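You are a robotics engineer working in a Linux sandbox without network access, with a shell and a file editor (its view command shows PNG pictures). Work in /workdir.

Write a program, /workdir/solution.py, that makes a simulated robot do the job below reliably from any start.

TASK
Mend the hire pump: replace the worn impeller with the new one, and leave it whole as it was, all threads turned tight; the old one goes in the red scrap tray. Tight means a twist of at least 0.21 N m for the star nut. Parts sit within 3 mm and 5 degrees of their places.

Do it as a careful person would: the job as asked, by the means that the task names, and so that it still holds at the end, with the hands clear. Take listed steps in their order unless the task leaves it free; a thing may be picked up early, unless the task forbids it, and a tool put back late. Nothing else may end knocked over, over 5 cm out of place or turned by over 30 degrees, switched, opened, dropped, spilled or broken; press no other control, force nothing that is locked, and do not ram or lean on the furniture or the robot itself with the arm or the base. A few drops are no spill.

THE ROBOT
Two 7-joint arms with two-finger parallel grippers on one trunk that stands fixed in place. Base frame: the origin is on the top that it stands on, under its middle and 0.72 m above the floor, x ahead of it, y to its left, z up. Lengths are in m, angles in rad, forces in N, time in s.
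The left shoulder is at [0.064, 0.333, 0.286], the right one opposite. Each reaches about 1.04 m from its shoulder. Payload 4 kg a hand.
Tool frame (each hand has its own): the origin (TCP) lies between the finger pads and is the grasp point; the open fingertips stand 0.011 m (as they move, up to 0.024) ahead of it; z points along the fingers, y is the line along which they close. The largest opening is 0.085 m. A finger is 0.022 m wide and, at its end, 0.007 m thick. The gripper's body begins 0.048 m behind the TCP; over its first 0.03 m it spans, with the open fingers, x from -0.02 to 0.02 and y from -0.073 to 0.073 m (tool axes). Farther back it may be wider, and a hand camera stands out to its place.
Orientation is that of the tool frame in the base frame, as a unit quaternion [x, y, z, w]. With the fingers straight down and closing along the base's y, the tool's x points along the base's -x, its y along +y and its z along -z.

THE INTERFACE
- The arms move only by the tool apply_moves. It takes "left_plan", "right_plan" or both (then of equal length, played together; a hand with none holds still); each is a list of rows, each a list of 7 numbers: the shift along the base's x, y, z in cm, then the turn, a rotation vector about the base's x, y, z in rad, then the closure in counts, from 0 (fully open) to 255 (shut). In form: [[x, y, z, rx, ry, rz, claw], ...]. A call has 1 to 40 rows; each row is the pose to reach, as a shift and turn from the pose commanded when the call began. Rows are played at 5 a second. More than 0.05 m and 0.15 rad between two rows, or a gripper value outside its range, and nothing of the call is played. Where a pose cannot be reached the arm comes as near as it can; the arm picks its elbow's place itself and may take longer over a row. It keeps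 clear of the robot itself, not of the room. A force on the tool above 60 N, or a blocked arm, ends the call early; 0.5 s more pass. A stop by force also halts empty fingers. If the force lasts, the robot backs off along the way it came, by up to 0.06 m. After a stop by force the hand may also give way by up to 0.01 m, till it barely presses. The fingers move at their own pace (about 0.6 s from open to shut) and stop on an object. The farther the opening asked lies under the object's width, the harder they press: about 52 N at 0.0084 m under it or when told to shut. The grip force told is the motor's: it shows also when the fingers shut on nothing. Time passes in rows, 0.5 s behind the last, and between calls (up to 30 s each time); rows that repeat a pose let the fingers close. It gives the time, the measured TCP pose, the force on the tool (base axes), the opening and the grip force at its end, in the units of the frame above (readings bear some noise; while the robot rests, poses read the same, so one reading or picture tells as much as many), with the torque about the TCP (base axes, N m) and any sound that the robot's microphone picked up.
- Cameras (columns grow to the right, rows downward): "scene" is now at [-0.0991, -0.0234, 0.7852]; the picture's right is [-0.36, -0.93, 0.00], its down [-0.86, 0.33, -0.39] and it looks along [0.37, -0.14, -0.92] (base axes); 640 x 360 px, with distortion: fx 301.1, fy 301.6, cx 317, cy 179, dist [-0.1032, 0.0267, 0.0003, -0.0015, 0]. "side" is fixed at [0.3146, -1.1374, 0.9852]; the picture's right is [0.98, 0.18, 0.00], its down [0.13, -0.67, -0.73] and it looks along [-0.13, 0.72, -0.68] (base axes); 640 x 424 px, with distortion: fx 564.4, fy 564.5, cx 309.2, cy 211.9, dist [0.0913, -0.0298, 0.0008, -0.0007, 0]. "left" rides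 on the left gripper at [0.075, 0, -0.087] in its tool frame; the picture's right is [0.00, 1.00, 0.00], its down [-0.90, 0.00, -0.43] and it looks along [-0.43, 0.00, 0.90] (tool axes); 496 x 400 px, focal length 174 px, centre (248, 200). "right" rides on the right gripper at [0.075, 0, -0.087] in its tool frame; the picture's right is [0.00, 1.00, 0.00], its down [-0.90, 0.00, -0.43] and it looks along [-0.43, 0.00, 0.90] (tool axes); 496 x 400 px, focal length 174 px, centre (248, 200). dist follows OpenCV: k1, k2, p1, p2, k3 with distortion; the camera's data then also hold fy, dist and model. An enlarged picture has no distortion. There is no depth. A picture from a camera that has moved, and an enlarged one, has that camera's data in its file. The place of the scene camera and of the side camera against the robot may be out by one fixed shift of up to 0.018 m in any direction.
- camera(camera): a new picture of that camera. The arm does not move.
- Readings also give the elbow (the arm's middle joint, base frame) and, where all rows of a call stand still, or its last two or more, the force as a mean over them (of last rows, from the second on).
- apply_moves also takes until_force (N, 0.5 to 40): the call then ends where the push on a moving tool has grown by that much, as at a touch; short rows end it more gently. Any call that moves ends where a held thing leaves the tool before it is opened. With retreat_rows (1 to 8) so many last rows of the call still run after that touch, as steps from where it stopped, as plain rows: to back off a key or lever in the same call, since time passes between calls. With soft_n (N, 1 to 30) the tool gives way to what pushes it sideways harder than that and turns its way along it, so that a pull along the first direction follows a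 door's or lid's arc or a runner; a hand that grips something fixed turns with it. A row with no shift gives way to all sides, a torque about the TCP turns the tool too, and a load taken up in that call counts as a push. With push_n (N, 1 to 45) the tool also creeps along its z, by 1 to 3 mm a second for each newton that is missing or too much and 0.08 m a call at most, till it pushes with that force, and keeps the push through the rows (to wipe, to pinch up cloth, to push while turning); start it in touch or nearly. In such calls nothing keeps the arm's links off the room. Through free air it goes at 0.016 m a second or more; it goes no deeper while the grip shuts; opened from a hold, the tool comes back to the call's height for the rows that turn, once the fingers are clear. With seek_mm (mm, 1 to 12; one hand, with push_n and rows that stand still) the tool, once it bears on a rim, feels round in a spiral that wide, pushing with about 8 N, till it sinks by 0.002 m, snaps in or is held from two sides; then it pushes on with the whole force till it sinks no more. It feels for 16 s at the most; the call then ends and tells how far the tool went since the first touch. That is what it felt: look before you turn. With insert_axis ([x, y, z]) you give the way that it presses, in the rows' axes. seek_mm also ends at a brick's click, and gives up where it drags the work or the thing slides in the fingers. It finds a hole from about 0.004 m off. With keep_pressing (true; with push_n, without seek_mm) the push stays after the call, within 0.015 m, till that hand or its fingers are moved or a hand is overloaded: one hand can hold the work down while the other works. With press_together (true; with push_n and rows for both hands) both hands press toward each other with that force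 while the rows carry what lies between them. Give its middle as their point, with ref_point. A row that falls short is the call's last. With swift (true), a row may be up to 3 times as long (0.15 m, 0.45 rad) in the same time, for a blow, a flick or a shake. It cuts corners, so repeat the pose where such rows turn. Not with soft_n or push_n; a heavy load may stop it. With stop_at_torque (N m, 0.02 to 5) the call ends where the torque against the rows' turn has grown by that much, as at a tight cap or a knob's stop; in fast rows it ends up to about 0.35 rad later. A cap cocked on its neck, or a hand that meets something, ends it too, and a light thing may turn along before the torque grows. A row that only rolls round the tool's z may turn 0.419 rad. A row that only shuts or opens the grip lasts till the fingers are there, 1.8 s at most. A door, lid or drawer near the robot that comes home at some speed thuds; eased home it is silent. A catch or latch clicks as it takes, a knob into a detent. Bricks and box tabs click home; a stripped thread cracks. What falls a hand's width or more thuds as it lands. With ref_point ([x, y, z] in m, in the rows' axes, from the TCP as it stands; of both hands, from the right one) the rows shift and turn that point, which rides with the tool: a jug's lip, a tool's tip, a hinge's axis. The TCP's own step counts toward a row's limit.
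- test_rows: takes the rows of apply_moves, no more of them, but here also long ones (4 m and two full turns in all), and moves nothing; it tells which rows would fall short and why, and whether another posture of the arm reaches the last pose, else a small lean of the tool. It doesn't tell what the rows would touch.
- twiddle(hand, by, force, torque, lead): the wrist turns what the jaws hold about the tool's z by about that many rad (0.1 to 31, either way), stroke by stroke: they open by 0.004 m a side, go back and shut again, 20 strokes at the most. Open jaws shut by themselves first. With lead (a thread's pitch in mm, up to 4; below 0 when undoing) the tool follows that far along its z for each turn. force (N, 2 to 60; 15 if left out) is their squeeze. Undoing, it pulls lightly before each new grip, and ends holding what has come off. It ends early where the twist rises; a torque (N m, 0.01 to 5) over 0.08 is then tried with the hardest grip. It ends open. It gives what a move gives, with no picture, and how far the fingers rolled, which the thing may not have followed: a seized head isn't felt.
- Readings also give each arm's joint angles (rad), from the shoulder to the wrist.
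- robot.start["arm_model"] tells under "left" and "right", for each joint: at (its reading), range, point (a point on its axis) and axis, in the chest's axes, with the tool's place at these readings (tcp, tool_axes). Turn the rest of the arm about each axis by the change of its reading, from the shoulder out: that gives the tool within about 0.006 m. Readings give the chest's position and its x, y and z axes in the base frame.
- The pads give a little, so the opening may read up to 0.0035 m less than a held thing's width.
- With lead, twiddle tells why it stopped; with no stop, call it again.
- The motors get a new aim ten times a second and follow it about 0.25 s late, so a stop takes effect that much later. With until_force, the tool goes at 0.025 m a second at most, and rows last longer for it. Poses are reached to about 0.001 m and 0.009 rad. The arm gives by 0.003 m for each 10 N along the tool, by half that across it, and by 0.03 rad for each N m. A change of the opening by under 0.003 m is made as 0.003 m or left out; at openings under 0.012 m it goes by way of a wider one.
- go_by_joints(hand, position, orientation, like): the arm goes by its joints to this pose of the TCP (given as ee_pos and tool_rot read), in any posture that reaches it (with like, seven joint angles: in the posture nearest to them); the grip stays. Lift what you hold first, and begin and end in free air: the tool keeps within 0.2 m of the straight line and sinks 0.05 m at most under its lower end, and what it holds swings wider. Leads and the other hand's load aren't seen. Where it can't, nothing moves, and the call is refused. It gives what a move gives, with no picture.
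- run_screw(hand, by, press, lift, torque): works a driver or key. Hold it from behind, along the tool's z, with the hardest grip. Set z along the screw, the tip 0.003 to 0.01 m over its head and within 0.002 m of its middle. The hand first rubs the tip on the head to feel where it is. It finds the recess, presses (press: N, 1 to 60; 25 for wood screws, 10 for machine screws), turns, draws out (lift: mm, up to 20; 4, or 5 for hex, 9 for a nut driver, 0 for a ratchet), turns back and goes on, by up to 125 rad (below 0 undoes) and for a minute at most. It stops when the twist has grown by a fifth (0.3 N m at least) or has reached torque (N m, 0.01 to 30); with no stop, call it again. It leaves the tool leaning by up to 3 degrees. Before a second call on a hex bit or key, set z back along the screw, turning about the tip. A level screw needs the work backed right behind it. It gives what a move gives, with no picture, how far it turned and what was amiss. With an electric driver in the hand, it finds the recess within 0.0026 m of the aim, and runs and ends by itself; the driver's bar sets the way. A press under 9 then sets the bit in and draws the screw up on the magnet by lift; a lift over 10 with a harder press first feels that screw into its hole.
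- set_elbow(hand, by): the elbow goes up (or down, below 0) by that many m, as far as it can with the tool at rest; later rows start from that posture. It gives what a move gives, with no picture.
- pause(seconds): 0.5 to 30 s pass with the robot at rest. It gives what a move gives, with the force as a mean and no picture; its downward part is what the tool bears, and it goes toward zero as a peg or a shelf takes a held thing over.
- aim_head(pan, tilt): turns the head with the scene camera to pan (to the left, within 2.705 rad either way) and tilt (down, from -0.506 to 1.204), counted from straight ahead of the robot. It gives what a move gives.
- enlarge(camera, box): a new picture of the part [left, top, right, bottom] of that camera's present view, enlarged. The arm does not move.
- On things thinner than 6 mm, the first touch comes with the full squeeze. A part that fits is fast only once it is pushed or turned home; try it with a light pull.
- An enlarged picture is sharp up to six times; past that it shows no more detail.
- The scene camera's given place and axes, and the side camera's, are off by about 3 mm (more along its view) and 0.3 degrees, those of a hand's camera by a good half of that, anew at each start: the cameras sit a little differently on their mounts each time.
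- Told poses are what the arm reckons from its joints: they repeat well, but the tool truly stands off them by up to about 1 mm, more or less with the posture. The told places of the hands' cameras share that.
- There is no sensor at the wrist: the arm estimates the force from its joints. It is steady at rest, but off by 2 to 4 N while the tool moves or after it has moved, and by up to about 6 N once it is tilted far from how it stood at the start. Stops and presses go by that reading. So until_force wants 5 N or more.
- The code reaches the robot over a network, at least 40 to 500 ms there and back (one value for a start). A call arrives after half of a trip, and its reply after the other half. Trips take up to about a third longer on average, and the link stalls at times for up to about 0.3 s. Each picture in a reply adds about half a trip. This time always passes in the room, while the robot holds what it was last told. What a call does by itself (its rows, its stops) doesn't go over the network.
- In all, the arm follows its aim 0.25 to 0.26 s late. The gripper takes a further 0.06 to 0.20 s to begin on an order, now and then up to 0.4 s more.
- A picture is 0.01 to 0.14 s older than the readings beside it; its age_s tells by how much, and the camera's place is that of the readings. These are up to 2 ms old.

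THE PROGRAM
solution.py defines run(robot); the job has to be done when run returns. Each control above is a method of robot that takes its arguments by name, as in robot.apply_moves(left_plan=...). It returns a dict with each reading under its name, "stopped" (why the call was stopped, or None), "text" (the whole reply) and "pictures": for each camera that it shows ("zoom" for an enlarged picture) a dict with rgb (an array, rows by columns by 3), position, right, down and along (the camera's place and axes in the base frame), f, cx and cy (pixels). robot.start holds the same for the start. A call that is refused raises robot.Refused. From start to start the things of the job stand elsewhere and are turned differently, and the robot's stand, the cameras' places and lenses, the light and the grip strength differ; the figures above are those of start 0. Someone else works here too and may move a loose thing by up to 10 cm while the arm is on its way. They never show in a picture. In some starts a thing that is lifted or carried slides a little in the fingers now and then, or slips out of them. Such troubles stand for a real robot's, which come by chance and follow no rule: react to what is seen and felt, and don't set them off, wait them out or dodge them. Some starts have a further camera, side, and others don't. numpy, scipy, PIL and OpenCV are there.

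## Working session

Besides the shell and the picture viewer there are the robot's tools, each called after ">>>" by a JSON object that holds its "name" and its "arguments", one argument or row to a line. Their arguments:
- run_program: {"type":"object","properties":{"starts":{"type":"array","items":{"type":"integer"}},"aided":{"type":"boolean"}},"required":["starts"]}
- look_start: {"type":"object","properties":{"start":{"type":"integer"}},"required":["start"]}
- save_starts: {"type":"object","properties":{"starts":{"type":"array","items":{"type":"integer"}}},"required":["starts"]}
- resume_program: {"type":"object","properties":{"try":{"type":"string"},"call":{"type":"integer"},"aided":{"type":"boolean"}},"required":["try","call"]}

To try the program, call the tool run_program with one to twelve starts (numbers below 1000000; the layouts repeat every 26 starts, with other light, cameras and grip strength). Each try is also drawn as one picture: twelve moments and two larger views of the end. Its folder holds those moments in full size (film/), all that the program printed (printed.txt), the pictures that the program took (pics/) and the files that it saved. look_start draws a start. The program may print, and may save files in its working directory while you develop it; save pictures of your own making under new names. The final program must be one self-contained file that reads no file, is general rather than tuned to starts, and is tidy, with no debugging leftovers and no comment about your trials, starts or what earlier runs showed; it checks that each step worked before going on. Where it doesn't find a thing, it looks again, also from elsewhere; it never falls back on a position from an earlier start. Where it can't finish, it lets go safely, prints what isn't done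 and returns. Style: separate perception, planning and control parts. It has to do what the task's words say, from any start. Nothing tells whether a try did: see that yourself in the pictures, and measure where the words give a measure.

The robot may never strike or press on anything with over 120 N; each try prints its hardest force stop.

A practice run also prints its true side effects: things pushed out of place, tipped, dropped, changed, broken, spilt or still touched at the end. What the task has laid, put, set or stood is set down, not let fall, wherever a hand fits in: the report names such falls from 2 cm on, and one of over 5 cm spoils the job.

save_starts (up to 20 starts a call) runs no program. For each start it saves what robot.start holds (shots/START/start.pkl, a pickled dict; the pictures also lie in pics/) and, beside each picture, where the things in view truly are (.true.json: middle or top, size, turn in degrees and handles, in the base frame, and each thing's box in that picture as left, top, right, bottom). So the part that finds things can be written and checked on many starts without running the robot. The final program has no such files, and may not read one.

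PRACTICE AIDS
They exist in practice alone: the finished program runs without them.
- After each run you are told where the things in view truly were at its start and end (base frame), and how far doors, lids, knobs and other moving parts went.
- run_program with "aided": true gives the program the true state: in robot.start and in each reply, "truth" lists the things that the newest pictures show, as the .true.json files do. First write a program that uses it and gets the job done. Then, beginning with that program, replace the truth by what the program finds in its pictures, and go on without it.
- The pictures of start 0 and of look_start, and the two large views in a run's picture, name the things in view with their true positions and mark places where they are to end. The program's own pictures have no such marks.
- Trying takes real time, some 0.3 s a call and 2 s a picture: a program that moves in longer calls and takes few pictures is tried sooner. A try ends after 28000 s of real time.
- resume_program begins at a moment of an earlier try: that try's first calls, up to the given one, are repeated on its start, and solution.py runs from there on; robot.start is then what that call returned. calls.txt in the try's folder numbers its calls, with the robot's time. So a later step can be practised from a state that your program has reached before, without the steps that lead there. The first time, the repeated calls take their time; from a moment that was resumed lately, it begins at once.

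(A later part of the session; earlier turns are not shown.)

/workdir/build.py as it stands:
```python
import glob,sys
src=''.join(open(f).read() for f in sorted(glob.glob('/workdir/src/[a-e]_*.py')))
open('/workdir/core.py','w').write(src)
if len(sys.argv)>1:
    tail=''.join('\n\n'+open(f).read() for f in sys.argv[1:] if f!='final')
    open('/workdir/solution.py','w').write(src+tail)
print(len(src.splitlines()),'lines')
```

```bash
cd /workdir && cat src/d_control.py
```

```text
# =================================================================== control

class Rig:
    """The robot, with its latest readings and the sounds heard."""

    def __init__(self, robot):
        self.robot, self.readings, self.sounds = robot, robot.start, ""

    def call(self, control, **arguments):
        try:
            reply = getattr(self.robot, control)(**arguments)
        except self.robot.Refused as refusal:
            raise Setback(f"{control} was refused: {refusal}") from refusal
        if "left_ee_pos" in reply:
            self.readings = reply
        self.sounds += " ".join(line for line in reply["text"].splitlines() if line.startswith("heard"))
        return reply

    def look(self, pan):
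        self.call("aim_head", pan=float(np.clip(pan, -2.7, 2.7)), tilt=1.2)
        return View(self.call("camera", camera="scene")["pictures"]["scene"])


class Slip(Setback):
    """What was held has left the fingers."""


class Arm:
    """One arm with its gripper and camera. It keeps track of the pose last commanded, its aim."""

    def __init__(self, rig, name):
        self.rig, self.name = rig, name
        start = rig.readings
        model, chest = start["arm_model"][name], np.array(start["chest position"])
        self.joints = list(zip(chest + model["point"], model["axis"], model["at"]))
        self.reach = Reach(chest + (*model["point"][0][:2], 0))
        self.first_tool, self.aim, self.aim_is_sure = self.tool, self.tool, True
        self.asked_opening, self.held_width = FULL_OPENING, 0.0
        self.mount = self.tool.inverse() @ camera_pose(start["pictures"][name])
        self.lens = View(start["pictures"][name])
        self.correction = np.zeros(6)

    def reading(self, what):
        return self.rig.readings[f"{self.name}_{what}"]

    @property
    def tool(self):
        return Pose(self.reading("ee_pos"), Rotation.from_quat(self.reading("tool_rot")).as_matrix())

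    @property
    def opening(self):
        return self.reading("width")

    @property
    def links(self):
        joints = self.reach.shoulder, self.reading("elbow"), self.reach.wrist(self.tool), self.tool.p
        return [Rod(start, end, radius) for start, end, radius in zip(joints, joints[1:], (0.055, 0.055, 0.09))]

    def rows(self, poses):
        claw = int(round(255 * (1 - np.clip(self.asked_opening / FULL_OPENING, 0, 1))))
        rows, last = [], np.zeros(3)
        for pose in poses:
            vector = turn_vector(pose.R @ self.aim.R.T)
            last = min(vector, vector - 2 * np.pi * unit(vector), key=lambda way: np.linalg.norm(way - last))
            rows.append([*map(float, 100 * (pose.p - self.aim.p)), *map(float, last), claw])
        return {f"{self.name}_plan": rows}

    def can_reach(self, poses):
        """Whether the arm itself says that it can go through these poses."""
        rows = self.reach.route([self.aim, *poses], 0.2, 0.7)[:40]
        with suppress(Setback):
            return "fall short" not in self.rig.call("test_rows", **self.rows(rows))["text"]
        return False

    def play(self, poses, **options):
        """Runs the tool through poses. Returns why it was stopped, or None."""
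        poses, stopped = list(poses), None
        while poses and not stopped:
            batch, poses = poses[:40], poses[40:]
            stopped = self.rig.call("apply_moves", **self.rows(batch), **options)["stopped"]
            self.aim = batch[-1]
            if stopped or "push_n" in options:
                self.aim, self.aim_is_sure = self.tool, False
        if self.opening < self.held_width - 0.008:
            self.held_width = 0.0
            raise Slip("it slipped out of the fingers")
        return stopped

    def move(self, goal, stride=0.045):
        """Goes to a pose in free air, and brings the aim into line with where the tool is."""
        stopped = self.play(self.reach.route([self.aim, goal], stride))
        miss = np.concatenate([self.tool.p - self.aim.p, turn_vector(self.tool.R @ self.aim.R.T)])
        off, turned = np.linalg.norm(miss.reshape(2, 3), axis=1)
        sure = self.aim_is_sure and off < 0.003 and turned < 0.02
        self.aim, self.aim_is_sure = self.aim.nudged(miss * (0.3 if sure else 1.0)), True
        if stopped or off > 0.008 or turned > 0.06:
            raise Setback(stopped or "the arm fell short")

    def probe(self, z, force, stride=0.003):
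        """Goes straight up or down toward a height until the force grows by so much; returns whether it did."""
        start, was_sure = self.aim, self.aim_is_sure
        rises = np.linspace(0, z - start.p[2], int(abs(z - start.p[2]) / stride) + 2)[1:]
        touched = bool(self.play([start.raised(rise) for rise in rises], until_force=force))
        if touched:
            self.aim, self.aim_is_sure = start.raised(self.tool.p[2] - start.p[2]), was_sure
        return touched

    def seek(self, force, width):
        """Feels round under a downward push until the held part sinks."""
        self.play([self.aim] * 2, push_n=force, seek_mm=width, insert_axis=[0, 0, -1])

    def roll(self, angle, rise=0.0, axis=None, **options):
        """Turns the tool about the vertical through itself or through a point; returns the angle turned."""
        start, step = self.aim, 0.4 if axis is None else 0.14
        axis = start.p if axis is None else axis
        shares = np.linspace(0, 1, int(abs(angle) / step) + 2)[1:]
        self.play([start.turned_about(axis, share * angle).raised(share * rise) for share in shares], **options)
        return self.reach.roll(self.aim) - self.reach.roll(start)

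    def plain_joints(self, roll):
        """The joint angles at the arm's present swing, with the upper arm upright and the fingers down."""
        swing = self.reach.swing(self.reach.wrist(self.tool))
        return np.array([-self.reach.side * swing, 0.0, 0.0, 1.5, 0.0, np.pi - 1.5, -self.reach.side * roll])

    @property
    def turned_over(self):
        """Whether the shoulder or the wrist has flipped or is wound the other way, which leaves joints near their ends."""
        angles = self.reading("joint angles")
        return angles[5] < 0 or abs(angles - self.plain_joints(self.reach.roll(self.tool)))[[0, 2, 6]].max() > 2.0

    def tool_at(self, angles):
        """The tool's pose at some joint angles."""
        tool = self.first_tool
        for (point, axis, first), angle in zip(self.joints[::-1], angles[::-1]):
            spin = turn((angle - first) * np.array(axis))
            tool = Pose(point + spin @ (tool.p - point), spin @ tool.R)
        return tool

    def turn_back(self):
        """Brings the arm by its joints, a little at a time, into its plain posture with the tool high up."""
        for angles in np.linspace(self.reading("joint angles"), self.plain_joints(0.0), 6)[1:]:
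            tool = self.tool_at(angles)
            self.rig.call("go_by_joints", hand=self.name, position=tool.p.tolist(),
                          orientation=Rotation.from_matrix(tool.R).as_quat().tolist(), like=angles.tolist())
            self.aim, self.aim_is_sure = self.tool, False

    def open(self, opening):
        self.asked_opening, self.held_width = opening, 0.0
        self.play([self.aim])

    def grip(self, width):
        """Shuts the fingers on something of this width."""
        self.open(0.0)
        if abs(self.opening - width + 0.001) > 0.005:
            raise Slip("the fingers did not close on it")
        self.held_width = self.opening

    def look(self, points=None):
        """A picture of the hand's camera, enlarged round some points if they are given."""
        if points is None:
            picture = self.rig.call("camera", camera=self.name)["pictures"][self.name]
        else:
            self.lens.camera = self.tool @ self.mount
            size = np.array(self.lens.rgb.shape[1::-1])
            pixels = self.lens.project(points)
            half = size / 2 * np.clip(((np.ptp(pixels, axis=0) + 45) / size).max(), 1 / 5, 1)
            middle = np.clip((pixels.min(0) + pixels.max(0)) / 2, half, size - half)
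            box = [int(round(edge)) for edge in (*(middle - half), *(middle + half))]
            picture = self.rig.call("enlarge", camera=self.name, box=box)["pictures"]["zoom"]
        return View(picture, camera_pose(picture) @ self.mount.inverse(), self.opening, self.correction)


class Hand:
    """What one arm does with the pump's parts. Each skill checks its own outcome and raises a Setback if it failed."""
    PITCH, THREAD = 0.001, 0.006

    def __init__(self, arm, site):
        self.arm, self.site, self.planner = arm, site, Planner(site, arm.reach)
        self.part = self.grip = None  # the part in the fingers, and the tool's pose in that part's frame

    # ---- getting about

    def way(self, goal, spheres, before=(), but=(), load=None):
        """A free way to a pose that the arm bears out, from here or on from the end of another way."""
        for corners in islice(self.planner.paths([self.arm.aim, *before][-1], goal, spheres, but, load), 12):
            if self.arm.can_reach([*before, *corners]):
                return [*before, *corners]
        raise NoWay("there is no free way for the hand")

    def spheres(self, opening=0.0):
        return hand_spheres(max(self.arm.opening, opening), *((self.part.kind, self.grip) if self.part else ()))

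    def travel(self, goal, opening=None):
        corners = self.way(goal, self.spheres(opening or 0.0), load=self.part)
        if opening is not None:
            self.arm.asked_opening = opening
        for corner in corners:
            self.arm.move(corner, 0.03 if self.part else 0.045)

    def rest(self):
        """Goes up and out to the arm's own side."""
        self.untwist()
        swing = 1.35 * self.arm.reach.side
        self.travel(tool_pose(self.arm.reach.perch(swing), swing))

    def untwist(self):
        """If the arm has turned over, goes up to where it can be turned back in free air, and does so."""
        arm = self.arm
        if arm.turned_over:
            perch = arm.reach.carried(arm.aim, arm.reach.perch(arm.reach.swing(arm.aim.p)))
            with suppress(Setback):
                for corner in next(self.planner.paths(arm.aim, perch, self.spheres()), ()):
                    arm.move(corner, 0.03)
            with suppress(Setback):
                if arm.tool.p[2] > Bench.HIGH[2]:
                    arm.turn_back()

    # ---- looking

    def look_from(self, place, roll=0.0):
        self.travel(self.planner.viewpoint(place, roll), FULL_OPENING)
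        return self.arm.look()

    def views_from(self, places):
        """A view from each of those places that the hand can get to, with the camera to either side in turn."""
        for index, place in enumerate(places):
            with suppress(NoWay):
                yield self.look_from(place, (-1) ** index)

    def sight(self, part, shift=0.012):
        """Whether a part shows close to where it should be. Takes down its pose, or that it is lost."""
        view = self.arm.look(part.pose.apply(part.kind.shape.points))
        self.site.note(part, measure(part.kind, [view], part.pose, (shift, shift, 0), np.pi if part.kind is NUT else 0.3))
        return part.where != "lost"

    def examine(self, part, place):
        """Whether a part lies at a place, any way up, as seen from several sides. Takes down its pose."""
        views = []
        surroundings = place + (part.kind.shape.radius + 0.015) * np.vstack([np.eye(3), -np.eye(3)])
        for tool in islice(self.planner.lookouts(part, place, self.arm.mount.p), 7):
            with suppress(NoWay):
                self.travel(tool, FULL_OPENING)
                view = self.arm.look(surroundings)
                if view.mask(part.kind.colour).mean() > 0.01:
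                    views.append(view)
            if len(views) == 3:
                break
        self.site.note(part, measure_loose(part.kind, views, place) if len(views) > 1 else None)
        return part.where != "lost"

    def leads(self, part):
        """Places where a lost part may be: its seat if it was there, then patches of its colour, the nearest first."""
        last, pump, middle = part.pose.levelled(0).p, self.site.pump.p, part.kind.middle * UP
        if apart(part.pose, part.home) < 0.02:
            yield part.home.p + middle
        for view in self.views_from([last + 0.3 * UP] * 2 + self.planner.tour()):
            places = (patches(part.kind, view, view.tool.levelled(0).p + middle, 1.2 * view.tool.p[2])
                      + patches(part.kind, view, pump + HOUSING_TOP * UP + middle, 0.1))
            places = [place for place in places if self.site.could_be(part, place)]
            yield from sorted(places, key=lambda place: np.linalg.norm((place - last)[:2]))[:3]

    def find(self, part):
        """Searches for a part if it is lost."""
        examined = []
        for place in self.leads(part) if part.where == "lost" else ():
            if all(np.linalg.norm(place - other) > 0.025 for other in examined):
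                examined.append(place)
                if self.examine(part, place) or len(examined) == 8:
                    break
        if part.where == "lost":
            raise Setback(f"the {part.kind.name} is nowhere to be seen")

    def review(self):
        """Looks over the loose parts, and searches for any that has been moved."""
        for part in self.site.parts:
            if part.where == "loose" and any(is_gone(part.kind, view, part.pose) for view in self.views_from([part.pose.p + 0.3 * UP])):
                part.where = "lost"
            self.find(part)

    # ---- taking and putting

    def choose(self, part, targets):
        """The best pick for which there is a way there and on: the part's pose, the grip and the target."""
        kind = part.kind
        for source, grip, target in self.planner.picks(part, targets)[:8]:
            with suppress(NoWay):
                way = self.way((source @ grip).raised(HOVER), self.spheres(kind.grip_width + 0.022))
                way += [source @ grip, kind.freed(source) @ grip]
                way = self.way(kind.freed(target) @ grip, hand_spheres(kind.grip_width, kind, grip), way, [part])
                if self.arm.can_reach(way + [target @ grip]):
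                    return source, grip, target
        raise NoWay(f"the {kind.name} cannot be taken where it has to go")

    def take(self, part, targets):
        """Grips a part so that it can go to one of the targets, and lifts it. Returns that target."""
        for _ in range(4):
            self.find(part)
            self.untwist()
            source, grip, target = self.choose(part, targets)
            self.travel((source @ grip).raised(HOVER), part.kind.grip_width + 0.022)
            if part.where == "pump" or self.sight(part) and apart(source, part.pose) < 0.01:
                break
        else:
            raise Setback(f"the {part.kind.name} does not stay where it was seen")
        source = part.pose if part.kind.has_ears else Pose(part.pose.p, source.R)
        self.arm.move((source @ grip).raised(0.03))
        if self.arm.probe((source @ grip).p[2], 10, 0.005):
            raise Setback(f"the fingers met something over the {part.kind.name}")
        self.close_on(part, source)
        self.lift()
        return target

    def close_on(self, part, pose):
        self.part, part.pose = part, pose
        self.arm.grip(part.kind.grip_width)
        self.grip = pose.inverse() @ self.arm.aim

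    @property
    def held_pose(self):
        return self.arm.tool @ self.grip.inverse()

    def lift(self):
        """Draws the held part slowly up until it is free."""
        self.part.where, pose = "hand", self.held_pose
        self.arm.move(self.arm.aim.raised(self.part.kind.freed(pose).p[2] - pose.p[2]), 0.003)

    def bring_over(self, target):
        """Carries the part to just over a pose, and lines it up with that pose as it is seen to lie in the fingers."""
        kind = self.part.kind
        self.travel(kind.freed(target) @ self.grip)
        view = self.arm.look(self.held_pose.apply(kind.shape.points))
        pose = measure_held(kind, view, self.grip)
        if pose is not None:
            self.grip = pose.inverse() @ view.tool
            self.arm.move(kind.freed(target) @ self.grip)

    def settle(self, target):
        """Lowers the part until it bears; returns whether it has come down to the target."""
        for force in (6, 8):
            self.arm.probe((target @ self.grip).p[2] - 0.006, force)
            if self.held_pose.p[2] - target.p[2] < 0.0045:
                return True
        return False

    def release(self, pose, where):
        self.part.pose, self.part.where = pose, where
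        opening, self.part = self.part.kind.grip_width + 0.014, None
        self.arm.open(opening)
        self.arm.move(self.arm.aim.raised(HOVER), 0.015)

    def put_down(self, target):
        part = self.part
        self.bring_over(target)
        if not self.settle(target) and (part.kind is not NUT or self.held_pose.p[2] - target.p[2] > 0.012):
            part.shunned.append(target)
            raise Setback("something is in the way")
        self.release(target, "loose")
        if not self.sight(part):
            raise Setback(f"the {part.kind.name} is not where it was put")
        self.untwist()

    def park(self, part):
        """Puts a part on the bench, leaving room for those that are to follow. It is taken first unless it is held."""
        for _ in range(10):
            spot = self.planner.parking([part] + [other for other in self.site.to_park if other is not part], self.grip)[part]
            with suppress(NoWay):
                return self.put_down(self.planner.best_hold(part, self.grip, [spot])[0] if self.part else self.take(part, [spot]))
            part.shunned.append(spot)
        raise NoWay(f"there is no way to a free spot for the {part.kind.name}")

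    def recover(self, setback):
        """Brings the hand back to free air and empty, with what it holds put down on the bench."""
        part = self.part
        if part and isinstance(setback, Slip):
            part.pose, part.where = self.held_pose if part.where == "hand" else part.pose, "lost"
        if part and part.where == "hand":
            if self.held_pose.p[2] < STUD_TOP + 0.008:
                self.lift()
            self.untwist()
            if part.pose.p[2] < HOUSING_TOP / 2 and part.pose not in part.shunned[-1:]:
                with suppress(NoWay):
                    return self.put_down(part.pose)
            return self.park(part)
        self.part = None
        self.arm.open(min(self.arm.opening + 0.014, FULL_OPENING))
        with suppress(Setback):
            self.arm.move(self.arm.aim.raised(np.clip(0.25 - self.arm.aim.p[2], 0, HOVER)), 0.015)

    # ---- fitting

    def insert(self, target):
        """Lowers the held part over its studs or shaft until it rests at the target."""
        for _ in range(3):
            self.bring_over(target)
            if not self.settle(target):
                self.arm.seek(8, 4)
            if self.held_pose.p[2] - target.p[2] < 0.0045 and apart(self.held_pose, target) < 0.005:
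                return
            self.lift()
        raise Setback(f"the {self.part.kind.name} does not go on")

    def fit(self, part):
        """Takes a loose part to its place in the pump, and looks that it lies there."""
        target = self.take(part, [part.home])
        self.insert(target)
        self.release(target, "pump")
        if not self.sight(part, 0.008) or part.where != "pump":
            raise Setback(f"the {part.kind.name} does not sit in its place")

    def press_home(self, part):
        """Presses on a part's middle with shut fingers until it snaps in."""
        arm, upright = self.arm, grips(part.kind)[0]
        top = part.home.raised(part.kind.shape.height + 0.024 - part.kind.grip_height)
        tool = self.planner.best_hold(part, upright, [top])[0] @ upright
        self.travel(tool.raised(0.03))
        arm.open(0.0)
        arm.probe(tool.p[2] - 0.006, 8)
        start = arm.aim
        while "snap" not in arm.rig.sounds and arm.reading("force")[2] < 50 and start.p[2] - arm.aim.p[2] < 0.035:
            if arm.play([arm.aim.raised(-0.002)]):
                break
        arm.play([start])
        arm.move(start.raised(0.03))
        if "snap" not in arm.rig.sounds:
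            raise Setback(f"the {part.kind.name} did not snap home")

    # ---- the star nuts

    def free_stroke(self, nut):
        """The headings between which the hand can turn a nut, in the order that undoes it."""
        place = nut.home.p + NUT.grip_height * UP
        for margin in (0.015, 0.03, 0.045):
            ends = self.planner.stroke(place, margin)
            tools = [tool_pose(place, direction) for direction in np.linspace(*ends, 5)]
            with suppress(NoWay):
                if self.arm.can_reach(self.way(tools[0].raised(HOVER), hand_spheres(0.044), but=[nut]) + tools):
                    return ends
        raise NoWay("the arm cannot turn the nut")

    def regrip(self, nut, direction):
        """Takes a new hold on a nut that sits on its stud."""
        tool = tool_pose((*nut.home.p[:2], nut.pose.p[2] + NUT.grip_height), direction)
        if self.part is nut:
            self.arm.open(0.044)
            self.arm.roll(self.arm.reach.roll(tool) - self.arm.reach.roll(self.arm.aim))
            self.arm.move(tool)
        else:
            self.travel(tool.raised(HOVER), 0.044)
            self.arm.move(tool.raised(0.025))
            if self.arm.probe(tool.p[2], 10, 0.005):
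                raise Setback("the fingers met something over the nut")
        self.close_on(nut, Pose.level(*nut.home.p[:2], nut.pose.p[2], direction - np.pi / 2))

    def wind(self, nut, direction, **options):
        """Turns the gripped nut until the hand has a heading, following the thread."""
        angle = wrap(direction - self.arm.reach.swing(nut.home.p)) - self.arm.reach.roll(self.arm.aim)
        rise = np.clip(nut.pose.p[2] + self.PITCH * angle / (2 * np.pi), NUT.seat, NUT.seat + self.THREAD) - nut.pose.p[2]
        turned = self.arm.roll(angle, rise, **options)
        nut.pose = nut.pose.raised(rise * turned / angle)
        return abs(turned)

    def comes_off(self):
        """Pulls lightly on the gripped nut; if it stays, the hand goes back."""
        start = self.arm.aim
        self.arm.probe(start.p[2] + 0.006, 8, 0.001)
        if self.arm.tool.p[2] - start.p[2] > 0.004:
            return True
        self.arm.play([start])
        return False

    def unscrew(self, nut):
        """Undoes a nut and lifts it off its stud."""
        first, last = self.free_stroke(nut)
        turned = 0.0
        while turned < 12 * 2 * np.pi:
            self.regrip(nut, first)
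            turned += self.wind(nut, last)
            if nut.pose.p[2] > NUT.seat + self.THREAD / 2 and self.comes_off():
                return self.lift()
        raise Setback("the nut does not come off")

    def start_nut(self, nut):
        """Takes a loose nut, sets it on its stud and turns it until the thread holds it."""
        last, first = self.free_stroke(nut)
        self.take(nut, [nut.home])
        target = Pose.level(*nut.home.p[:2], NUT.seat + self.THREAD, first - np.pi / 2)
        for _ in range(3):
            self.insert(target)
            nut.pose = target
            self.wind(nut, last, axis=nut.home.p)
            if not self.comes_off():
                nut.where = "pump"
                return
            self.lift()
        raise Setback("the nut does not catch its thread")

    def nip(self, nut, first, last):
        """Turns the gripped nut on in small steps; returns whether it has become tight.

        The wrist reads a twist only roughly, so the nut counts as tight when that reading is far above the
        0.21 N m asked, or when its lobes have twice forced the fingers apart, which takes twice as much.
        """
        idle, narrowest, lobes = self.arm.reading("moment")[2], self.arm.opening, 0
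        for direction in np.arange(first, last, -0.09)[1:]:
            self.wind(nut, direction)
            narrowest = min(narrowest, self.arm.opening)
            if self.arm.opening - narrowest > 0.0006:
                narrowest, lobes = self.arm.opening, lobes + 1
            if lobes == 2 or self.arm.reading("moment")[2] - idle > 0.9:
                return True
        return False

    def tighten(self, nut):
        """Runs a nut down its stud, briskly until it nears its seat, and nips it tight."""
        last, first = self.free_stroke(nut)
        seated = False
        for _ in range(int(9 * 2 * np.pi / (first - last))):
            self.regrip(nut, first)
            if not seated and nut.pose.p[2] > NUT.seat + self.PITCH * (first - last) / (2 * np.pi):
                seated = self.wind(nut, last, stop_at_torque=0.4) < first - last - 0.1 and nut.pose.p[2] < NUT.seat + self.PITCH
            elif self.nip(nut, first, last):
                return self.release(nut.home, "pump")
        self.unscrew(nut)
        raise Setback("the nut does not run down and get tight")
```

```bash
cd /workdir && cat src/c_planning.py; cat src/x_dev.py
```

```text
# ================================================================== planning

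HOVER = 0.06
FULL_OPENING = 0.0853
PAD_REACH = 0.017  # from the TCP to where the shut fingers' tips bear
YAWS = np.arange(12) * np.pi / 6
LEANS = (0.0, -0.1, 0.1, -0.2, 0.2, -0.3, 0.3, -0.45, 0.45, 0.6)
LEAN_RANGE = (-1.1, 0.63)
NUT_TUMBLES = ((0.55, 0.018), (-1.02, 0.019), (np.pi / 2, 0.0175), (-np.pi / 2, 0.0175),  # lean, height of the pads
               (2.12, 0.008), (-2.59, 0.0095), (np.pi, 0.013))


class Setback(Exception):
    """A step did not work out; it may be tried again."""


class NoWay(Setback):
    """No plan was found for the next move."""


def heading(tool):
    """The compass direction of the tool's x axis, on which its camera sits."""
    return Pose(R=tool.R @ FINGERS_DOWN).yaw + np.pi


def lean_of(tool):
    return np.arctan2(-tool.R[..., 2, 0], -tool.R[..., 2, 2])


def tool_pose(place, direction, lean=0.0):
    """Fingers down at a place, the camera toward a direction, the wrist leaning toward the camera."""
    return Pose(place, turn((direction + np.pi) * UP) @ FINGERS_DOWN @ turn((0, -lean, 0)))


def grips(kind, at_pump=True):
    """The tool's poses in a part's frame in which it can hold the part.

    At the pump a nut is held upright, and a part with ears so that the camera sees both of them.
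    """
    holds = [(lean, kind.grip_height - PAD_REACH + 0.011 * abs(np.sin(lean))) for lean in LEANS]
    if kind is NUT:
        holds = holds[:1] if at_pump else holds + list(NUT_TUMBLES)
    directions = (np.pi / 2,) if not kind.has_ears else (np.pi / 2, -np.pi / 2) if at_pump else YAWS
    return [tool_pose((0, 0, z), direction, lean) @ Pose((0, 0, -PAD_REACH)) for (lean, z), direction in product(holds, directions)]


def hand_spheres(opening, kind=None, grip=None):
    """The fingers, gripper, camera, wrist and any held part as spheres (x, y, z, radius) in the tool frame."""
    half = opening / 2
    side = [(0, half + 0.002, 0.012, 0.01), (0, half + 0.007, -0.012, 0.013), (0, half + 0.014, -0.04, 0.018),
            (0, 0.05, -0.07, 0.022), (0.08, 0.02, -0.1, 0.028)]
    middle = [(0, 0, -0.1, 0.04), (0, 0, -0.15, 0.046), (0, 0, -0.22, 0.052), (0, 0, -0.3, 0.06)]
    held = [(*point, 0) for point in grip.inverse().apply(kind.shape.points[::5])] if kind else []
    return np.array([(x, sign * y, z, radius) for x, y, z, radius in side for sign in (1, -1)] + middle + held)


def crowding(room):
    """The cost of having only so much room."""
    return np.where(room > 0.005, 0.02 / np.clip(room, 0.005, 0.05), np.inf)


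class Reach:
    """Where one arm can hold its tool, and how it gets from pose to pose."""
    UPPER_ARM, FOREARM, HAND, NEAREST, FARTHEST = 0.4208, 0.3145, 0.3095, 0.255, 0.722
    BEND_LIMIT, ROLL_LIMIT, SWING_OUT, SWING_IN = 2.0, 2.75, 2.6, 1.65

    def __init__(self, shoulder):
        self.shoulder, self.side = np.array(shoulder, float), np.sign(shoulder[1])

    def wrist(self, tool):
        return tool.p - self.HAND * tool.R[..., 2]

    def swing(self, point):
        return np.arctan2(point[..., 1] - self.shoulder[1], point[..., 0] - self.shoulder[0])

    def place(self, swing, radial, z):
        return np.array([*(self.shoulder[:2] + radial * np.array([np.cos(swing), np.sin(swing)])), z])

    def perch(self, swing):
        """A place high over everything, at which the upper arm stands upright."""
        return self.place(swing, 0.31, self.shoulder[2] + 0.15)

    def roll(self, tool):
        """The tool's turn about the vertical from where its camera points away from the arm's base."""
        return wrap(heading(tool) - self.swing(self.wrist(tool)))

    def bend(self, tool):
        """The angle between forearm and tool, with the elbow up."""
        span = self.wrist(tool) - self.shoulder
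        length, along = np.linalg.norm(span, axis=-1, keepdims=True), unit(span)
        cosine = np.clip((length ** 2 + self.FOREARM ** 2 - self.UPPER_ARM ** 2) / (2 * length * self.FOREARM), -1, 1)
        forearm = cosine * along - np.sqrt(1 - cosine ** 2) * unit(UP - along * along[..., 2:])
        return np.arccos(np.clip((forearm * tool.R[..., 2]).sum(-1), -1, 1))

    def slack(self, tool):
        """How far a pose is from the arm's limits, in m; angles count by a lever."""
        wrist = self.wrist(tool)
        span, radial = (np.linalg.norm((wrist - self.shoulder)[..., :axes], axis=-1) for axes in (3, 2))
        outward = self.swing(wrist) * self.side
        return np.min([span - self.NEAREST, self.FARTHEST - span, radial - 0.2, 0.15 * (self.BEND_LIMIT - self.bend(tool)),
                       0.1 * (self.ROLL_LIMIT - abs(self.roll(tool))), 0.1 * (self.SWING_OUT - outward),
                       0.3 * (self.SWING_IN + outward)], 0)

    def strain(self, points):
        """How far the worst of some points lies outside the ring in which the arm works easily."""
        return max(abs(np.linalg.norm((points - self.shoulder)[:, :2], axis=1) - 0.455).max() - 0.2, 0)

    def carried(self, tool, place):
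        """The tool at another place, with the wrist left as it is."""
        return Pose(place, turn((self.swing(place) - self.swing(tool.p)) * UP) @ tool.R)

    def leg(self, start, goal, stride, step):
        """Poses from start to goal: straight, but bent round the base, and never winding the wrist past its end."""
        spin = (self.swing(self.wrist(goal)) - self.swing(self.wrist(start))) + (self.roll(goal) - self.roll(start))
        tip = turn_vector(turn(-spin * UP) @ goal.R @ start.R.T)
        share = np.linspace(0, 1, 101)
        turns = turn(np.outer(share, spin * UP)) @ turn(np.outer(share, tip)) @ start.R
        places = start.p + np.outer(share, goal.p - start.p)
        outward = (places - self.HAND * turns[:, :, 2] - self.shoulder)[:, :2]
        radial = np.linalg.norm(outward, axis=1)
        least = np.minimum(radial[0] + share * (radial[-1] - radial[0]), 0.38)
        places[:, :2] += unit(outward) * np.maximum(least - radial, 0)[:, None]
        cost = np.maximum(np.linalg.norm(np.diff(places, axis=0), axis=1) / stride,
                          np.hypot(spin, np.linalg.norm(tip)) / 100 / step)
        cost = np.concatenate([[0], np.cumsum(cost + 1e-9)])
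        marks = np.interp(np.linspace(0, cost[-1], int(np.ceil(cost[-1])) + 1)[1:], cost, share)
        return Pose(np.transpose([np.interp(marks, share, column) for column in places.T]),
                    turn(np.outer(marks, spin * UP)) @ turn(np.outer(marks, tip)) @ start.R)

    def route(self, corners, stride, step=0.135):
        """Poses through some corners, the first left out, at most a stride and a step of turn apart."""
        return [pose for start, goal in zip(corners, corners[1:]) for pose in self.leg(start, goal, stride, step)]


@dataclass(eq=False)
class Part:
    """One of the pump's parts: where it was last known to be, and its place in the pump."""
    kind: Kind
    pose: Pose
    home: Pose
    where: str  # "pump", "loose", "hand" or "lost"
    shunned: list = field(default_factory=list)  # spots on the bench that did not serve for it

    def is_home_at(self, pose):
        twist, rise = wrap(pose.yaw - self.home.yaw, np.pi) * self.kind.has_ears, pose.p[2] - self.home.p[2]
        return pose.tilt < 0.12 and apart(pose, self.home) < 0.004 and abs(twist) < 0.08 and -0.003 < rise < 0.009


class Site:
    """What is known to stand where."""
    MAST_FOOT = Block(Pose((0.02, 0, 0)), (0.025, 0), 0.05, 0.12)
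    MAST = [Rod((0.0, 0, 0.1), (-0.13, 0, 0.75), 0.04), Rod((-0.12, -0.04, 0.78), (-0.12, 0.04, 0.78), 0.07)]

    def __init__(self, shoulders):
        self.robot = [self.MAST_FOOT] + [Block(Pose((x, y, 0)), (0, 0), 0.05, z + 0.05) for x, y, z in shoulders]
        self.idle_arm, self.parts, self.to_park = [], [], []
        self.pump = self.tray = self.bench = None

    def blocks(self, but=()):
        blocks = self.robot + (pump_blocks(self.pump) if self.pump else []) + (tray_blocks(self.tray) if self.tray else [])
        standing = [part for part in self.parts if part not in but and part.where != "hand"]
        return blocks + [block for part in standing for block in part.kind.blocks(part.pose)]

    def distance(self, points, but=()):
        """How far each point is from everything that stands on the bench."""
        distances = [obstacle.distance(points) for obstacle in self.blocks(but) + self.MAST + self.idle_arm]
        return np.min(distances + [self.bench.distance(points) if self.bench else points[..., 2] - Bench.HIGH[2]], 0)

    def clearance(self, tools, spheres, but=(), bench_top=True):
        """For each pose of the tool, how far the spheres on it keep from everything."""
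        points = tools.apply(spheres[:, :3])
        return (np.minimum(self.distance(points, but), points[..., 2] if bench_top else np.inf) - spheres[:, 3]).min(-1)

    def room(self, points, but=()):
        """How far the bench is free round each point."""
        return np.min([self.bench.room_at(points)] + [block.gap(points) for block in self.blocks(but)], 0)

    def could_be(self, part, place):
        """Whether a place is one that a part may have come to, and not taken by its like."""
        taken = any(other is not part and other.kind is part.kind and other.where != "lost" and apart(other.pose, Pose(place)) < 0.025
                    for other in self.parts)
        solid = self.robot + tray_blocks(self.tray)[1:] if self.tray else self.robot
        on_bench = self.bench.room_at(place[None])[0] > (0.0 if part.kind is NUT else -0.06)
        return on_bench and not taken and all(block.gap(place) > 0.008 for block in solid)

    def note(self, part, pose):
        """Takes down where a part has been found, if it has. Its ears are taken not to have changed sides."""
        if pose is not None and part.kind.has_ears and pose.R[:, 0] @ part.pose.R[:, 0] < 0:
            pose = pose @ Pose.level(0, 0, 0, np.pi)
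        if pose is None:
            part.where = "lost"
        elif part.is_home_at(pose):
            part.where, part.pose = "pump", part.home.raised(max(pose.p[2] - part.home.p[2], 0) * (part.kind is NUT))
        elif pose.tilt < 0.08 and abs(pose.p[2]) < 0.003:
            part.where, part.pose = "loose", pose.levelled(0)
        else:
            upright_x = 0 if part.kind.has_ears else np.arctan2(-pose.R[2, 0], pose.R[2, 1])
            part.where, part.pose = "loose", pose @ Pose.level(0, 0, 0, upright_x)


@dataclass
class Spots:
    """Poses in which a part could be parked, with the circles that it would cover, their room and their cost."""
    poses: Pose
    centres: np.ndarray
    radii: np.ndarray
    room: np.ndarray
    cost: np.ndarray

    def costs_beside(self, circles=(), lanes=()):
        """The costs with some circles taken, and with some lanes over which other parts will be carried."""
        gaps = [(np.linalg.norm(self.centres - centre, axis=-1) - self.radii - radius).min(-1) for centre, radius in circles]
        overflown = sum(np.clip(0.5 - (lane.distance(self.poses.p) - self.radii[0]) / 0.06, 0, 1) for lane in lanes)
        return self.cost + crowding(np.min([self.room] + gaps, 0)) + 0.8 * overflown


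class Planner:
    """Chooses grips, parking spots, viewpoints and paths for one arm."""
    RISES = (0, 0.03, 0.06, 0.1, 0.14, 0.19, 0.25)

    def __init__(self, site, reach):
        self.site, self.reach = site, reach

    # ---- grips and spots

    def reach_costs(self, tools):
        """The cost for the arm of each pose of the tool; the fingers have to close about level."""
        slack, lean = np.minimum(self.reach.slack(tools), self.reach.slack(tools.raised(HOVER))), lean_of(tools)
        askew = abs(tools.R[:, 2, 1])
        costs = 0.4 * crowding(slack + 0.005) + 0.05 * abs(self.reach.roll(tools)) + abs(lean) + 3 * lean ** 2 + 3 * askew
        return np.where((askew < 0.25) & (lean > LEAN_RANGE[0]) & (lean < LEAN_RANGE[1]), costs, np.inf)

    def hold_costs(self, tools, part, costs):
        """Some costs of poses of the tool on a part, with the want of room for the hand added."""
        feasible, costs = np.isfinite(costs), costs.copy()
        if feasible.any():
            tools = tools[feasible]
            spheres = hand_spheres(part.kind.grip_width + 0.02)[4 if tools.p[0, 2] > part.kind.seat else 0:]
            rooms = [self.site.clearance(tools.raised(rise), spheres, [part], bench_top=False) for rise in (0, HOVER)]
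            costs[feasible] += 0.6 * crowding(np.minimum(*rooms))
        return costs

    def best_hold(self, part, grip, poses):
        """Of some poses of a part, the one that is easiest with a grip, and its cost. Round parts may be spun."""
        poses = Pose.stack(poses).spun([0] if part.kind.has_ears else np.arange(24) * np.pi / 12)
        costs = self.hold_costs(poses @ grip, part, self.reach_costs(poses @ grip))
        return poses[costs.argmin()], costs.min()

    def snatches(self, nut):
        """The easiest few grips on a nut from any side, for one that lies where no proper grip will do."""
        middle = nut.pose.apply((NUT.middle - 0.002) * UP)
        tools = Pose.stack([tool_pose(middle, direction, lean) @ Pose(R=turn((aside, 0, 0))) @ Pose((0, 0, -PAD_REACH))
                            for direction, lean, aside in product(YAWS, (0, -0.3, 0.3, -0.6, 0.55), (0, -0.24, 0.24))])
        return [nut.pose.inverse() @ tools[index] for index in self.hold_costs(tools, nut, self.reach_costs(tools)).argsort()[:4]]

    def picks(self, part, targets):
        """The ways to take a part so that it can be put at one of the targets, best first: its pose, grip, target."""
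        ways, holds = [], grips(part.kind, part.where == "pump" or part.home in targets)
        if part.kind is NUT and part.shunned and abs(targets[0].tilt - part.pose.tilt) < 0.4 and part.home not in targets:
            holds += self.snatches(part)
        for grip in holds:
            source, here = self.best_hold(part, grip, [part.pose])
            if np.isfinite(here):
                target, there = self.best_hold(part, grip, targets)
                ways.append((here + there, source, grip, target))
        return [way[1:] for way in sorted(ways, key=lambda way: way[0]) if np.isfinite(way[0])]

    def exposure(self, points, part):
        """The harm if a part fell at each point: it may strike other things, and a nut may roll off the bench."""
        strike = np.clip(0.5 - (self.site.room(points, [part]) - part.kind.disc[0]) / 0.06, 0, 1)
        return strike + 3 * self.site.bench.brink(points) * (part.kind is NUT)

    def spots(self, part, rest, holds):
        """Where on the bench a part could lie in a way of resting and be held by one of some grips, each with a cost."""
        site, (offsets, radii) = self.site, part.kind.footprint.T
        places = site.bench.points.reshape(-1, 3)[::2]
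        places = places[(site.room(places, [part]) > radii[0] + 0.005) & (np.linalg.norm(places - site.pump.p, axis=1) < 0.6)]
< truncated lines 280-307 >
...rder = np.argsort(spots.costs_beside())
        return [spots.poses[index] for index in order[:len(order) // 2 + 1:len(order) // 150 + 1]]

    def parking(self, parts, grip):
        """A spot on the bench for each part, such that all of them fit; a part in the hand has its grip."""
        parts, pump = parts[::-1], self.site.pump.p
        waiting = [Rod(pump, part.pose.p, part.kind.disc[0]) for part in self.site.parts
                   if part.kind is NEW_IMPELLER and part.where == "loose"]
        options = [self.spots(part, Pose(), [(grip, 0.0)] if part.where == "hand" else self.pump_holds(part)) for part in parts]
        best, least = None, np.inf
        if all(len(spots.cost) for spots in options):
            order = np.argsort(options[0].costs_beside())
            for first in np.concatenate([order[:40], order[40::max(len(order) // 80, 1)]]):
                plan, circles, lanes, total = {}, [], list(waiting), 0.0
                for part, spots in zip(parts, options):
                    costs = spots.costs_beside(circles, lanes)
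                    index = costs.argmin() if plan else first
                    plan[part], total = spots.poses[index], total + costs[index]
                    circles += zip(spots.centres[index], spots.radii)
                    lanes.append(Rod(part.home.levelled(0).p, plan[part].p, part.kind.disc[0]))
                if total < least:
                    best, least = plan, total
        if best is None:
            raise NoWay("there is no room to put the parts down")
        return best

    def stroke(self, place, margin):
        """A wide, free and easy range of headings for the tool on a nut: the first and the last."""
        rolls = np.linspace(-2.4, 2.4, 49)
        tools = Pose.stack([tool_pose(place, self.reach.swing(place) + roll) for roll in rolls])
        free = self.site.clearance(tools, hand_spheres(0.042)[6:]) > margin
        runs, _ = ndimage.label(free)
        easiest = sorted(rolls[free & (runs == np.bincount(runs, free).argmax())], key=abs)[:37]
        if len(easiest) < 8:
            raise NoWay("there is no room to turn the nut")
        return self.reach.swing(place) + np.array([min(easiest), max(easiest)])

    # ---- places to look from

    def stance_costs(self, tools):
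        return 0.4 * crowding(self.reach.slack(tools)) + crowding(self.site.clearance(tools, hand_spheres(FULL_OPENING)) - 0.015)

    def viewpoint(self, place, roll=0.0):
        """A free pose near a place from which the camera looks down, rolled about as asked."""
        shifts = [(x, y, z) for x, y in product(np.arange(-3, 4) * 0.07, repeat=2) for z in (0, 0.05, 0.1)]
        tools = Pose.every(place + shifts, YAWS) @ tool_pose((0, 0, 0), 0)
        costs = self.stance_costs(tools) + 0.3 * abs(self.reach.roll(tools) - roll) + 10 * np.linalg.norm(tools.p - place, axis=1)
        if not np.isfinite(costs.min()):
            raise NoWay("there is no place to look from")
        return tools[costs.argmin()]

    def tour(self):
        """Places high over the bench, round the pump, that the hand can get to or near."""
        places = []
        for place in self.site.pump.apply(np.vstack([circle(0.27, 0.37, 8), (0, 0, 0.37)])):
            with suppress(NoWay):
                nearest = self.viewpoint(place).p
                if all(np.linalg.norm(nearest - other) > 0.12 for other in places):
                    places.append(nearest)
        return sorted(places, key=lambda place: -self.reach.swing(place) * self.reach.side)

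    def lookouts(self, part, place, eye):
        """Poses from which the camera, at `eye` on the tool, sees a part at a place from side after side."""
        size = 1 + 4 * part.kind.shape.radius
        sights = [eye + scale * size * np.array([ahead, aside, 0.17])
                  for scale, ahead, aside in product((1, 1.3, 1.7), (-0.015, 0.03), (-0.15, -0.07, 0, 0.07, 0.15))]
        tools = Pose.stack([tool_pose(place, direction) @ Pose(-sight) for sight, direction in product(sights, YAWS)])
        rays = tools.apply(eye[None])[:, 0] - place
        gaps = self.site.distance(place + np.linspace(0.15, 0.9, 20)[:, None, None] * rays, [part]).min(0)
        costs = self.stance_costs(tools) + 0.1 * abs(self.reach.roll(tools)) + 3 * np.linalg.norm(rays, axis=1)
        costs += 250 * np.clip(0.015 - gaps, 0, 0.03) + 4 * abs(unit(rays)[:, 2] - 0.75) * (part.kind is NUT)
        while costs.min() < 12:
            best = costs.argmin()
            yield tools[best]
            costs = costs + 12 * np.exp(-(np.linalg.norm(unit(rays) - unit(rays[best]), axis=1) / 0.45) ** 2)

    def clear_above(self, tool):
        """The pose, raised as far as the open hand needs to be clear."""
        tools = Pose.stack([tool.raised(rise) for rise in np.arange(0, 0.1, 0.02)])
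        return tools[np.minimum(self.site.clearance(tools, hand_spheres(FULL_OPENING)), 0.015).argmax()]

    # ---- paths

    def rolling(self, hub, start, goal):
        """The two middle corners of a way on which the wrist rolls high over a place or, with none, on the move."""
        if hub is None:
            return start, goal
        hub = np.array([*hub[:2], max(start.p[2], goal.p[2])])
        return self.reach.carried(start, hub), self.reach.carried(goal, hub)

    def stepping(self, hub, like, start, goal):
        """The two middle corners of a way that is level but for a step over a place, made with the wrist as in a pose."""
        return [self.reach.carried(like, np.array([*hub[:2], end.p[2]])) for end in (start, goal)]

    def ways(self, start, goal, load):
        """Ways up, across and down, each as its sort and its six corners."""
        between = self.reach.place((self.reach.swing(start.p) + self.reach.swing(goal.p)) / 2, 0.45, 0)
        hubs = [None, start.p, goal.p, between] + ([self.site.pump.p] if self.site.pump else [])
        step = goal.p[2] - start.p[2]
        level = [(max(step, 0) + rise, max(-step, 0) + rise) for rise in (0, 0.015, 0.03, 0.045, 0.07)]
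        sorts = [(partial(self.rolling, hub), [*level, *product(self.RISES, repeat=2)]) for hub in hubs]
        if load:
            hubs = self.site.pump.apply(np.vstack([circle(radius, 0, 20) for radius in (0.15, 0.19, 0.24)]))
            hubs = hubs[self.site.room(hubs, [load]) > load.kind.disc[0] + 0.01]
            hubs = sorted(hubs, key=lambda hub: apart(start, Pose(hub)) + apart(goal, Pose(hub)))[:14]
            low = list(product(self.RISES[:3], repeat=2))
            sorts += [(partial(self.stepping, hub, like), low) for hub, like in product(hubs, (start, goal))]
        for sort, (middle, rises) in enumerate(sorts):
            for up, down in rises:
                first, last = start.raised(up), goal.raised(down)
                yield sort, [start, first, *middle(first, last), last, goal]

    def efforts(self, ways, load):
        """The cost of each way by its length and, with a load, by how far and onto what that could fall."""
        places = np.array([[corner.p for corner in corners] for corners in ways])
        lengths = np.linalg.norm(np.diff(places, axis=1), axis=-1)
        weights = 1.0
        if load:
            points = np.linspace(places[:, :-1], places[:, 1:], 12)
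            fall = np.clip((points[..., 2] - load.kind.grip_height) / 0.15, 0, 1.5)
            weights += (fall * (2 + 10 * self.exposure(points, load))).mean(0)
        return (lengths * weights + 0.05 * (lengths > 0.002)).sum(-1)

    def hazard(self, corners, spheres, but):
        """The cost of passing close to things on a way; it is endless if the way is blocked or out of reach."""
        route = Pose.stack([corners[0], *self.reach.route(corners, 0.01)])
        slack = self.reach.slack(route)
        if slack.min() < min(0, slack[0], slack[-1]) - 0.004:
            return np.inf
        room = self.site.clearance(route, spheres, but)
        if room.min() < min(0.003, room[0] - 0.002):
            return np.inf
        return (0.075 * np.maximum(1 - room / 0.03, 0) ** 2 + 4 * np.maximum(1 - room / 0.011, 0)).sum()

    def paths(self, start, goal, spheres, but=(), load=None):
        """Free ways from start to goal as lists of corners: the best of each sort, best first."""
        sorts, ways = zip(*self.ways(start, goal, load))
        queue = sorted((cost, index, False) for index, cost in enumerate(self.efforts(ways, load)))
        offered = set()
        while queue and np.isfinite(queue[0][0]):
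            cost, index, weighed = heappop(queue)
            corners = [corner for corner, after in zip(ways[index][1:], ways[index][2:])
                       if not (alike(corner, after) or alike(corner, start))] + [goal]
            if sorts[index] not in offered and weighed:
                offered.add(sorts[index])
                yield corners
            elif sorts[index] not in offered:
                heappush(queue, (cost + self.hazard([start, *corners], spheres, but), index, True))
import pickle, time, traceback
_LOG=[None]; _S={'n':0,'T':{},'t0':time.time(),'job':None,'k':0,'ims':[]}
def log(*a):
    if _LOG[0] is None: _LOG[0]=open('log.txt','w')
    print(*a,file=_LOG[0],flush=True)
def _f(a,n=1): return '['+' '.join('%.*f'%(n,x) for x in a)+']'
def _ps(p): return 'None' if p is None else '(%.1f %.1f %.1f y%.1f t%.1f)'%(*(p.p*1000),np.degrees(p.yaw),np.degrees(p.tilt))
_call=Rig.call
def _logged(self,c,**k):
    _S['n']+=1
    r=_call(self,c,**k)
    opt={a:b for a,b in k.items() if not a.endswith('_plan')}
    if 'left_ee_pos' in r and c!='aim_head':
        h=k.get('hand') or ('right' if 'right_plan' in k else 'left'); rows=k.get(h+'_plan',[[0]*7])
        T=Pose(r[h+'_ee_pos'],Rotation.from_quat(r[h+'_tool_rot']).as_matrix())
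        extra=[l[:150] for l in r['text'].split('\n') if not l.startswith(('left_','right_','chest','head','clock','left joints','right joints','stopped'))]
        log('#%d'%_S['n'],h[0],'t%.0f'%r['clock'],c if c!='apply_moves' else '%dr'%len(rows),_f(np.array(rows[-1][:3])*10),'%.2f'%rows[-1][5],rows[-1][6],opt or '','->',_f(T.p*1000),'h%.1f'%np.degrees(wrap(heading(T))),'l%.1f'%np.degrees(np.arccos(min(1,-T.R[2,2]))),'F',_f(r[h+'_force']),'M',_f(r[h+'_moment'],2),'w%.1f'%(r[h+'_width']*1000),'q',_f(r[h+'_joint angles']),(r['stopped'] or '').replace('stopped in ','')[:75],extra or '')
    else: log('#%d'%_S['n'],c,r['text'][:200] if c=='test_rows' else k.get('box',''))
    if r.get('pictures') and 'truth' in r:
        _S['truth']=r['truth']
        for t in r['truth']:
            if t['name'] in('scrap',): continue
            key=(t['name'],tuple(t.get('centre',t.get('top'))),t.get('yaw'),t.get('tilt'))
            if key not in _S['T']: _S['T'][key]=1; log('      T',*key,t.get('foot_top_z'))
    return r
Rig.call=_logged
def _overlay(view,shape,pose,text):
    k=2; im=cv2.resize(view.rgb,None,fx=k,fy=k,interpolation=cv2.INTER_CUBIC)
    keep=shape.visible_from(pose.inverse().apply(view.camera.p))&view.shows(pose.apply(shape.points))
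    for u in view.project(pose.apply(shape.points[keep])): cv2.circle(im,tuple(int(x) for x in np.rint(((u+0.5)*k-0.5)*16)),18,(0,255,0),-1,cv2.LINE_AA,4)
    im=cv2.resize(im,(496,400),interpolation=cv2.INTER_AREA); cv2.putText(im,text,(4,16),0,0.5,(255,0,255),1)
    cv2.imwrite('fit_%03d_%d.jpg'%(_S['n'],_S['k']),im[:,:,::-1]); _S['k']+=1
_fit=fit
def fit(*a,**k):
    r=_fit(*a,**k); _S['fit']=r; return r
_measure=measure; _REC=[]
def _slim(v):
    v=copy(v); v.__dict__.pop('hues',None); v.__dict__.pop('tone',None); return {k:((x.p,x.R) if isinstance(x,Pose) else x) for k,x in v.__dict__.items()}
def _col(kind,views,pose): return max(min(v.share(kind.colour,pose.apply(circle(s*kind.disc[0],kind.disc[1])),of_seen=True) for s in(.55,.8)) for v in views)
_loose=measure_loose
def measure_loose(kind,views,near):
    t0=time.time(); r=_loose(kind,views,near)
    log('      LOOSE',kind.name,len(views),_ps(r),'%.1fs'%(time.time()-t0))
    for v in views: _overlay(v,kind.shape,r or Pose(near),'loose '+_ps(r))
    pickle.dump((kind.name,[_slim(v) for v in views],near,_S.get('truth')),open('l_%03d.pkl'%_S['n'],'wb'))
    return r
_tray=find_tray
def find_tray(views,near,reach):
    r=_tray(views,near,reach); log('      TRAY',_ps(r)); return r
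def measure(kind,views,guess,*a,**k):
    r=_measure(kind,views,guess,*a,**k); pose,sup=_S['fit']
    col=_col(kind,views,pose)
    if views[0].focal[0]>180 and views[0].distortion is None or not guess.p.any():
        text='%s %s d%s sup %.2f col %.2f %s'%('held' if not guess.p.any() else 'seen',kind.name,_ps(Pose(pose.p-guess.p,pose.R@guess.R.T)),sup,col,'ok' if r else 'FAIL')
        log('      M',text); _overlay(views[0],kind.shape,pose,text.replace(kind.name,''))
        pickle.dump((kind.name,_slim(views[0]),(guess.p,guess.R),a,k,_S.get('truth')),open('m_%03d.pkl'%_S['n'],'wb'))
    else: log('      L',kind.name,_ps(pose),'sup %.2f col %.2f'%(sup,col),'ok' if r else '')
    return r
def _trace(cls,name,after=None):
    fn=getattr(cls,name)
    def w(self,*a,**k):
        log('  >',name,*[x.kind.name if isinstance(x,Part) else _ps(x) if isinstance(x,Pose) else x if isinstance(x,(str,float,Exception)) else '' for x in a])
        r=fn(self,*a,**k)
        if after: log('  <',name,after(self,r,*a))
        return r
    setattr(cls,name,w)
for n in('take','put_down','insert','press_home','unscrew','start_nut','tighten','recover','release','park','rest'): _trace(Hand,n)
_trace(Job,'fetch'); _trace(Arm,'turn_back'); _trace(Hand,'nip',lambda s,r,*a:r)
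_trace(Hand,'bring_over',lambda s,r,t:_ps(s.held_pose)); _trace(Hand,'sight',lambda s,r,p,*a:(_ps(p.pose),p.where)); _trace(Hand,'examine',lambda s,r,p,pl:(_f(pl*1000),_ps(p.pose),p.where)); _trace(Hand,'settle',lambda s,r,t:'%.1f'%((s.held_pose.p[2]-t.p[2])*1000)); _trace(Hand,'choose',lambda s,r,*a:(_ps(r[0]),'lean %.2f'%lean_of(r[0]@r[1]),_ps(r[2])))
_trace(Job,'survey',lambda s,r:(_ps(s.site.pump),_f(s.hand.arm.correction*1000),_ps(s.site.tray),_ps(s.new.pose)))
_attempt=Job.attempt
def _att(self,name,step):
    log('=====',name,'real %.0f'%(time.time()-_S['t0'])); _S['marks']=_S.get('marks',[])+[_S['n']]
    r=_attempt(self,name,step)
    if name.startswith('survey') and r:
        b=self.site.bench; pickle.dump(dict(bench=b.__dict__,pump=(self.site.pump.p,self.site.pump.R),tray=(self.site.tray.p,self.site.tray.R),new=self.new.pose.p,idle=[(x.start,x.end,x.radius) for x in self.site.idle_arm],arm=self.hand.arm.name,corr=self.hand.arm.correction),open('site.pkl','wb'))
    return r and name!=STOP_AFTER
Job.attempt=_att
_print=print
def print(*a,**k):
    if 'file' in k: return _print(*a,**k)
    log('!!!!!',*a); _print('#%d'%_S['n'],' '.join(map(str,a)).replace('Setback in trying to ','')[:130])
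STOP_AFTER=None
def run(robot):
    job=Job(robot)
    try: job.run()
    except Exception: log(traceback.format_exc()); _print(traceback.format_exc()[-500:])
    _print('clock %.0f real %.0f'%(job.rig.readings['clock'],time.time()-_S['t0']))
```

```bash
cd /workdir && python3 build.py final >/dev/null && diff v_038_final.txt solution.py; python3 build.py src/x_dev.py
```

```text
646a647,651
> def is_gone(kind, view, pose):
>     """Whether a view shows bare wood where a part was."""
>     return view.share("wood", pose.apply(circle(0.5 * kind.disc[0], kind.middle))) > 0.7
> 
> 
1096c1101
<         cost += sum(3 * np.exp(-(np.linalg.norm(poses.p - spot.p, axis=1) / 0.06) ** 2) for spot in part.shunned)
---
>         cost += sum(6 * np.exp(-(np.linalg.norm(poses.p - spot.p, axis=1) / (radii[0] + 0.025)) ** 2) for spot in part.shunned)
1535a1541,1547
>     def review(self):
>         """Looks over the loose parts, and searches for any that has been moved."""
>         for part in self.site.parts:
>             if part.where == "loose" and any(is_gone(part.kind, view, part.pose) for view in self.views_from([part.pose.p + 0.3 * UP])):
>                 part.where = "lost"
>             self.find(part)
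> 
1904c1916
<         self.hand.find(part)
---
>         self.hand.review()
1936c1948,1949
<         if self.is_scrapped():
---
>         """Sets the worn impeller down in the tray, unless it already lies there out of the fingers' reach."""
>         if self.is_scrapped() and not self.hand.planner.picks(self.worn, self.tray_spots()):
1988 lines
```

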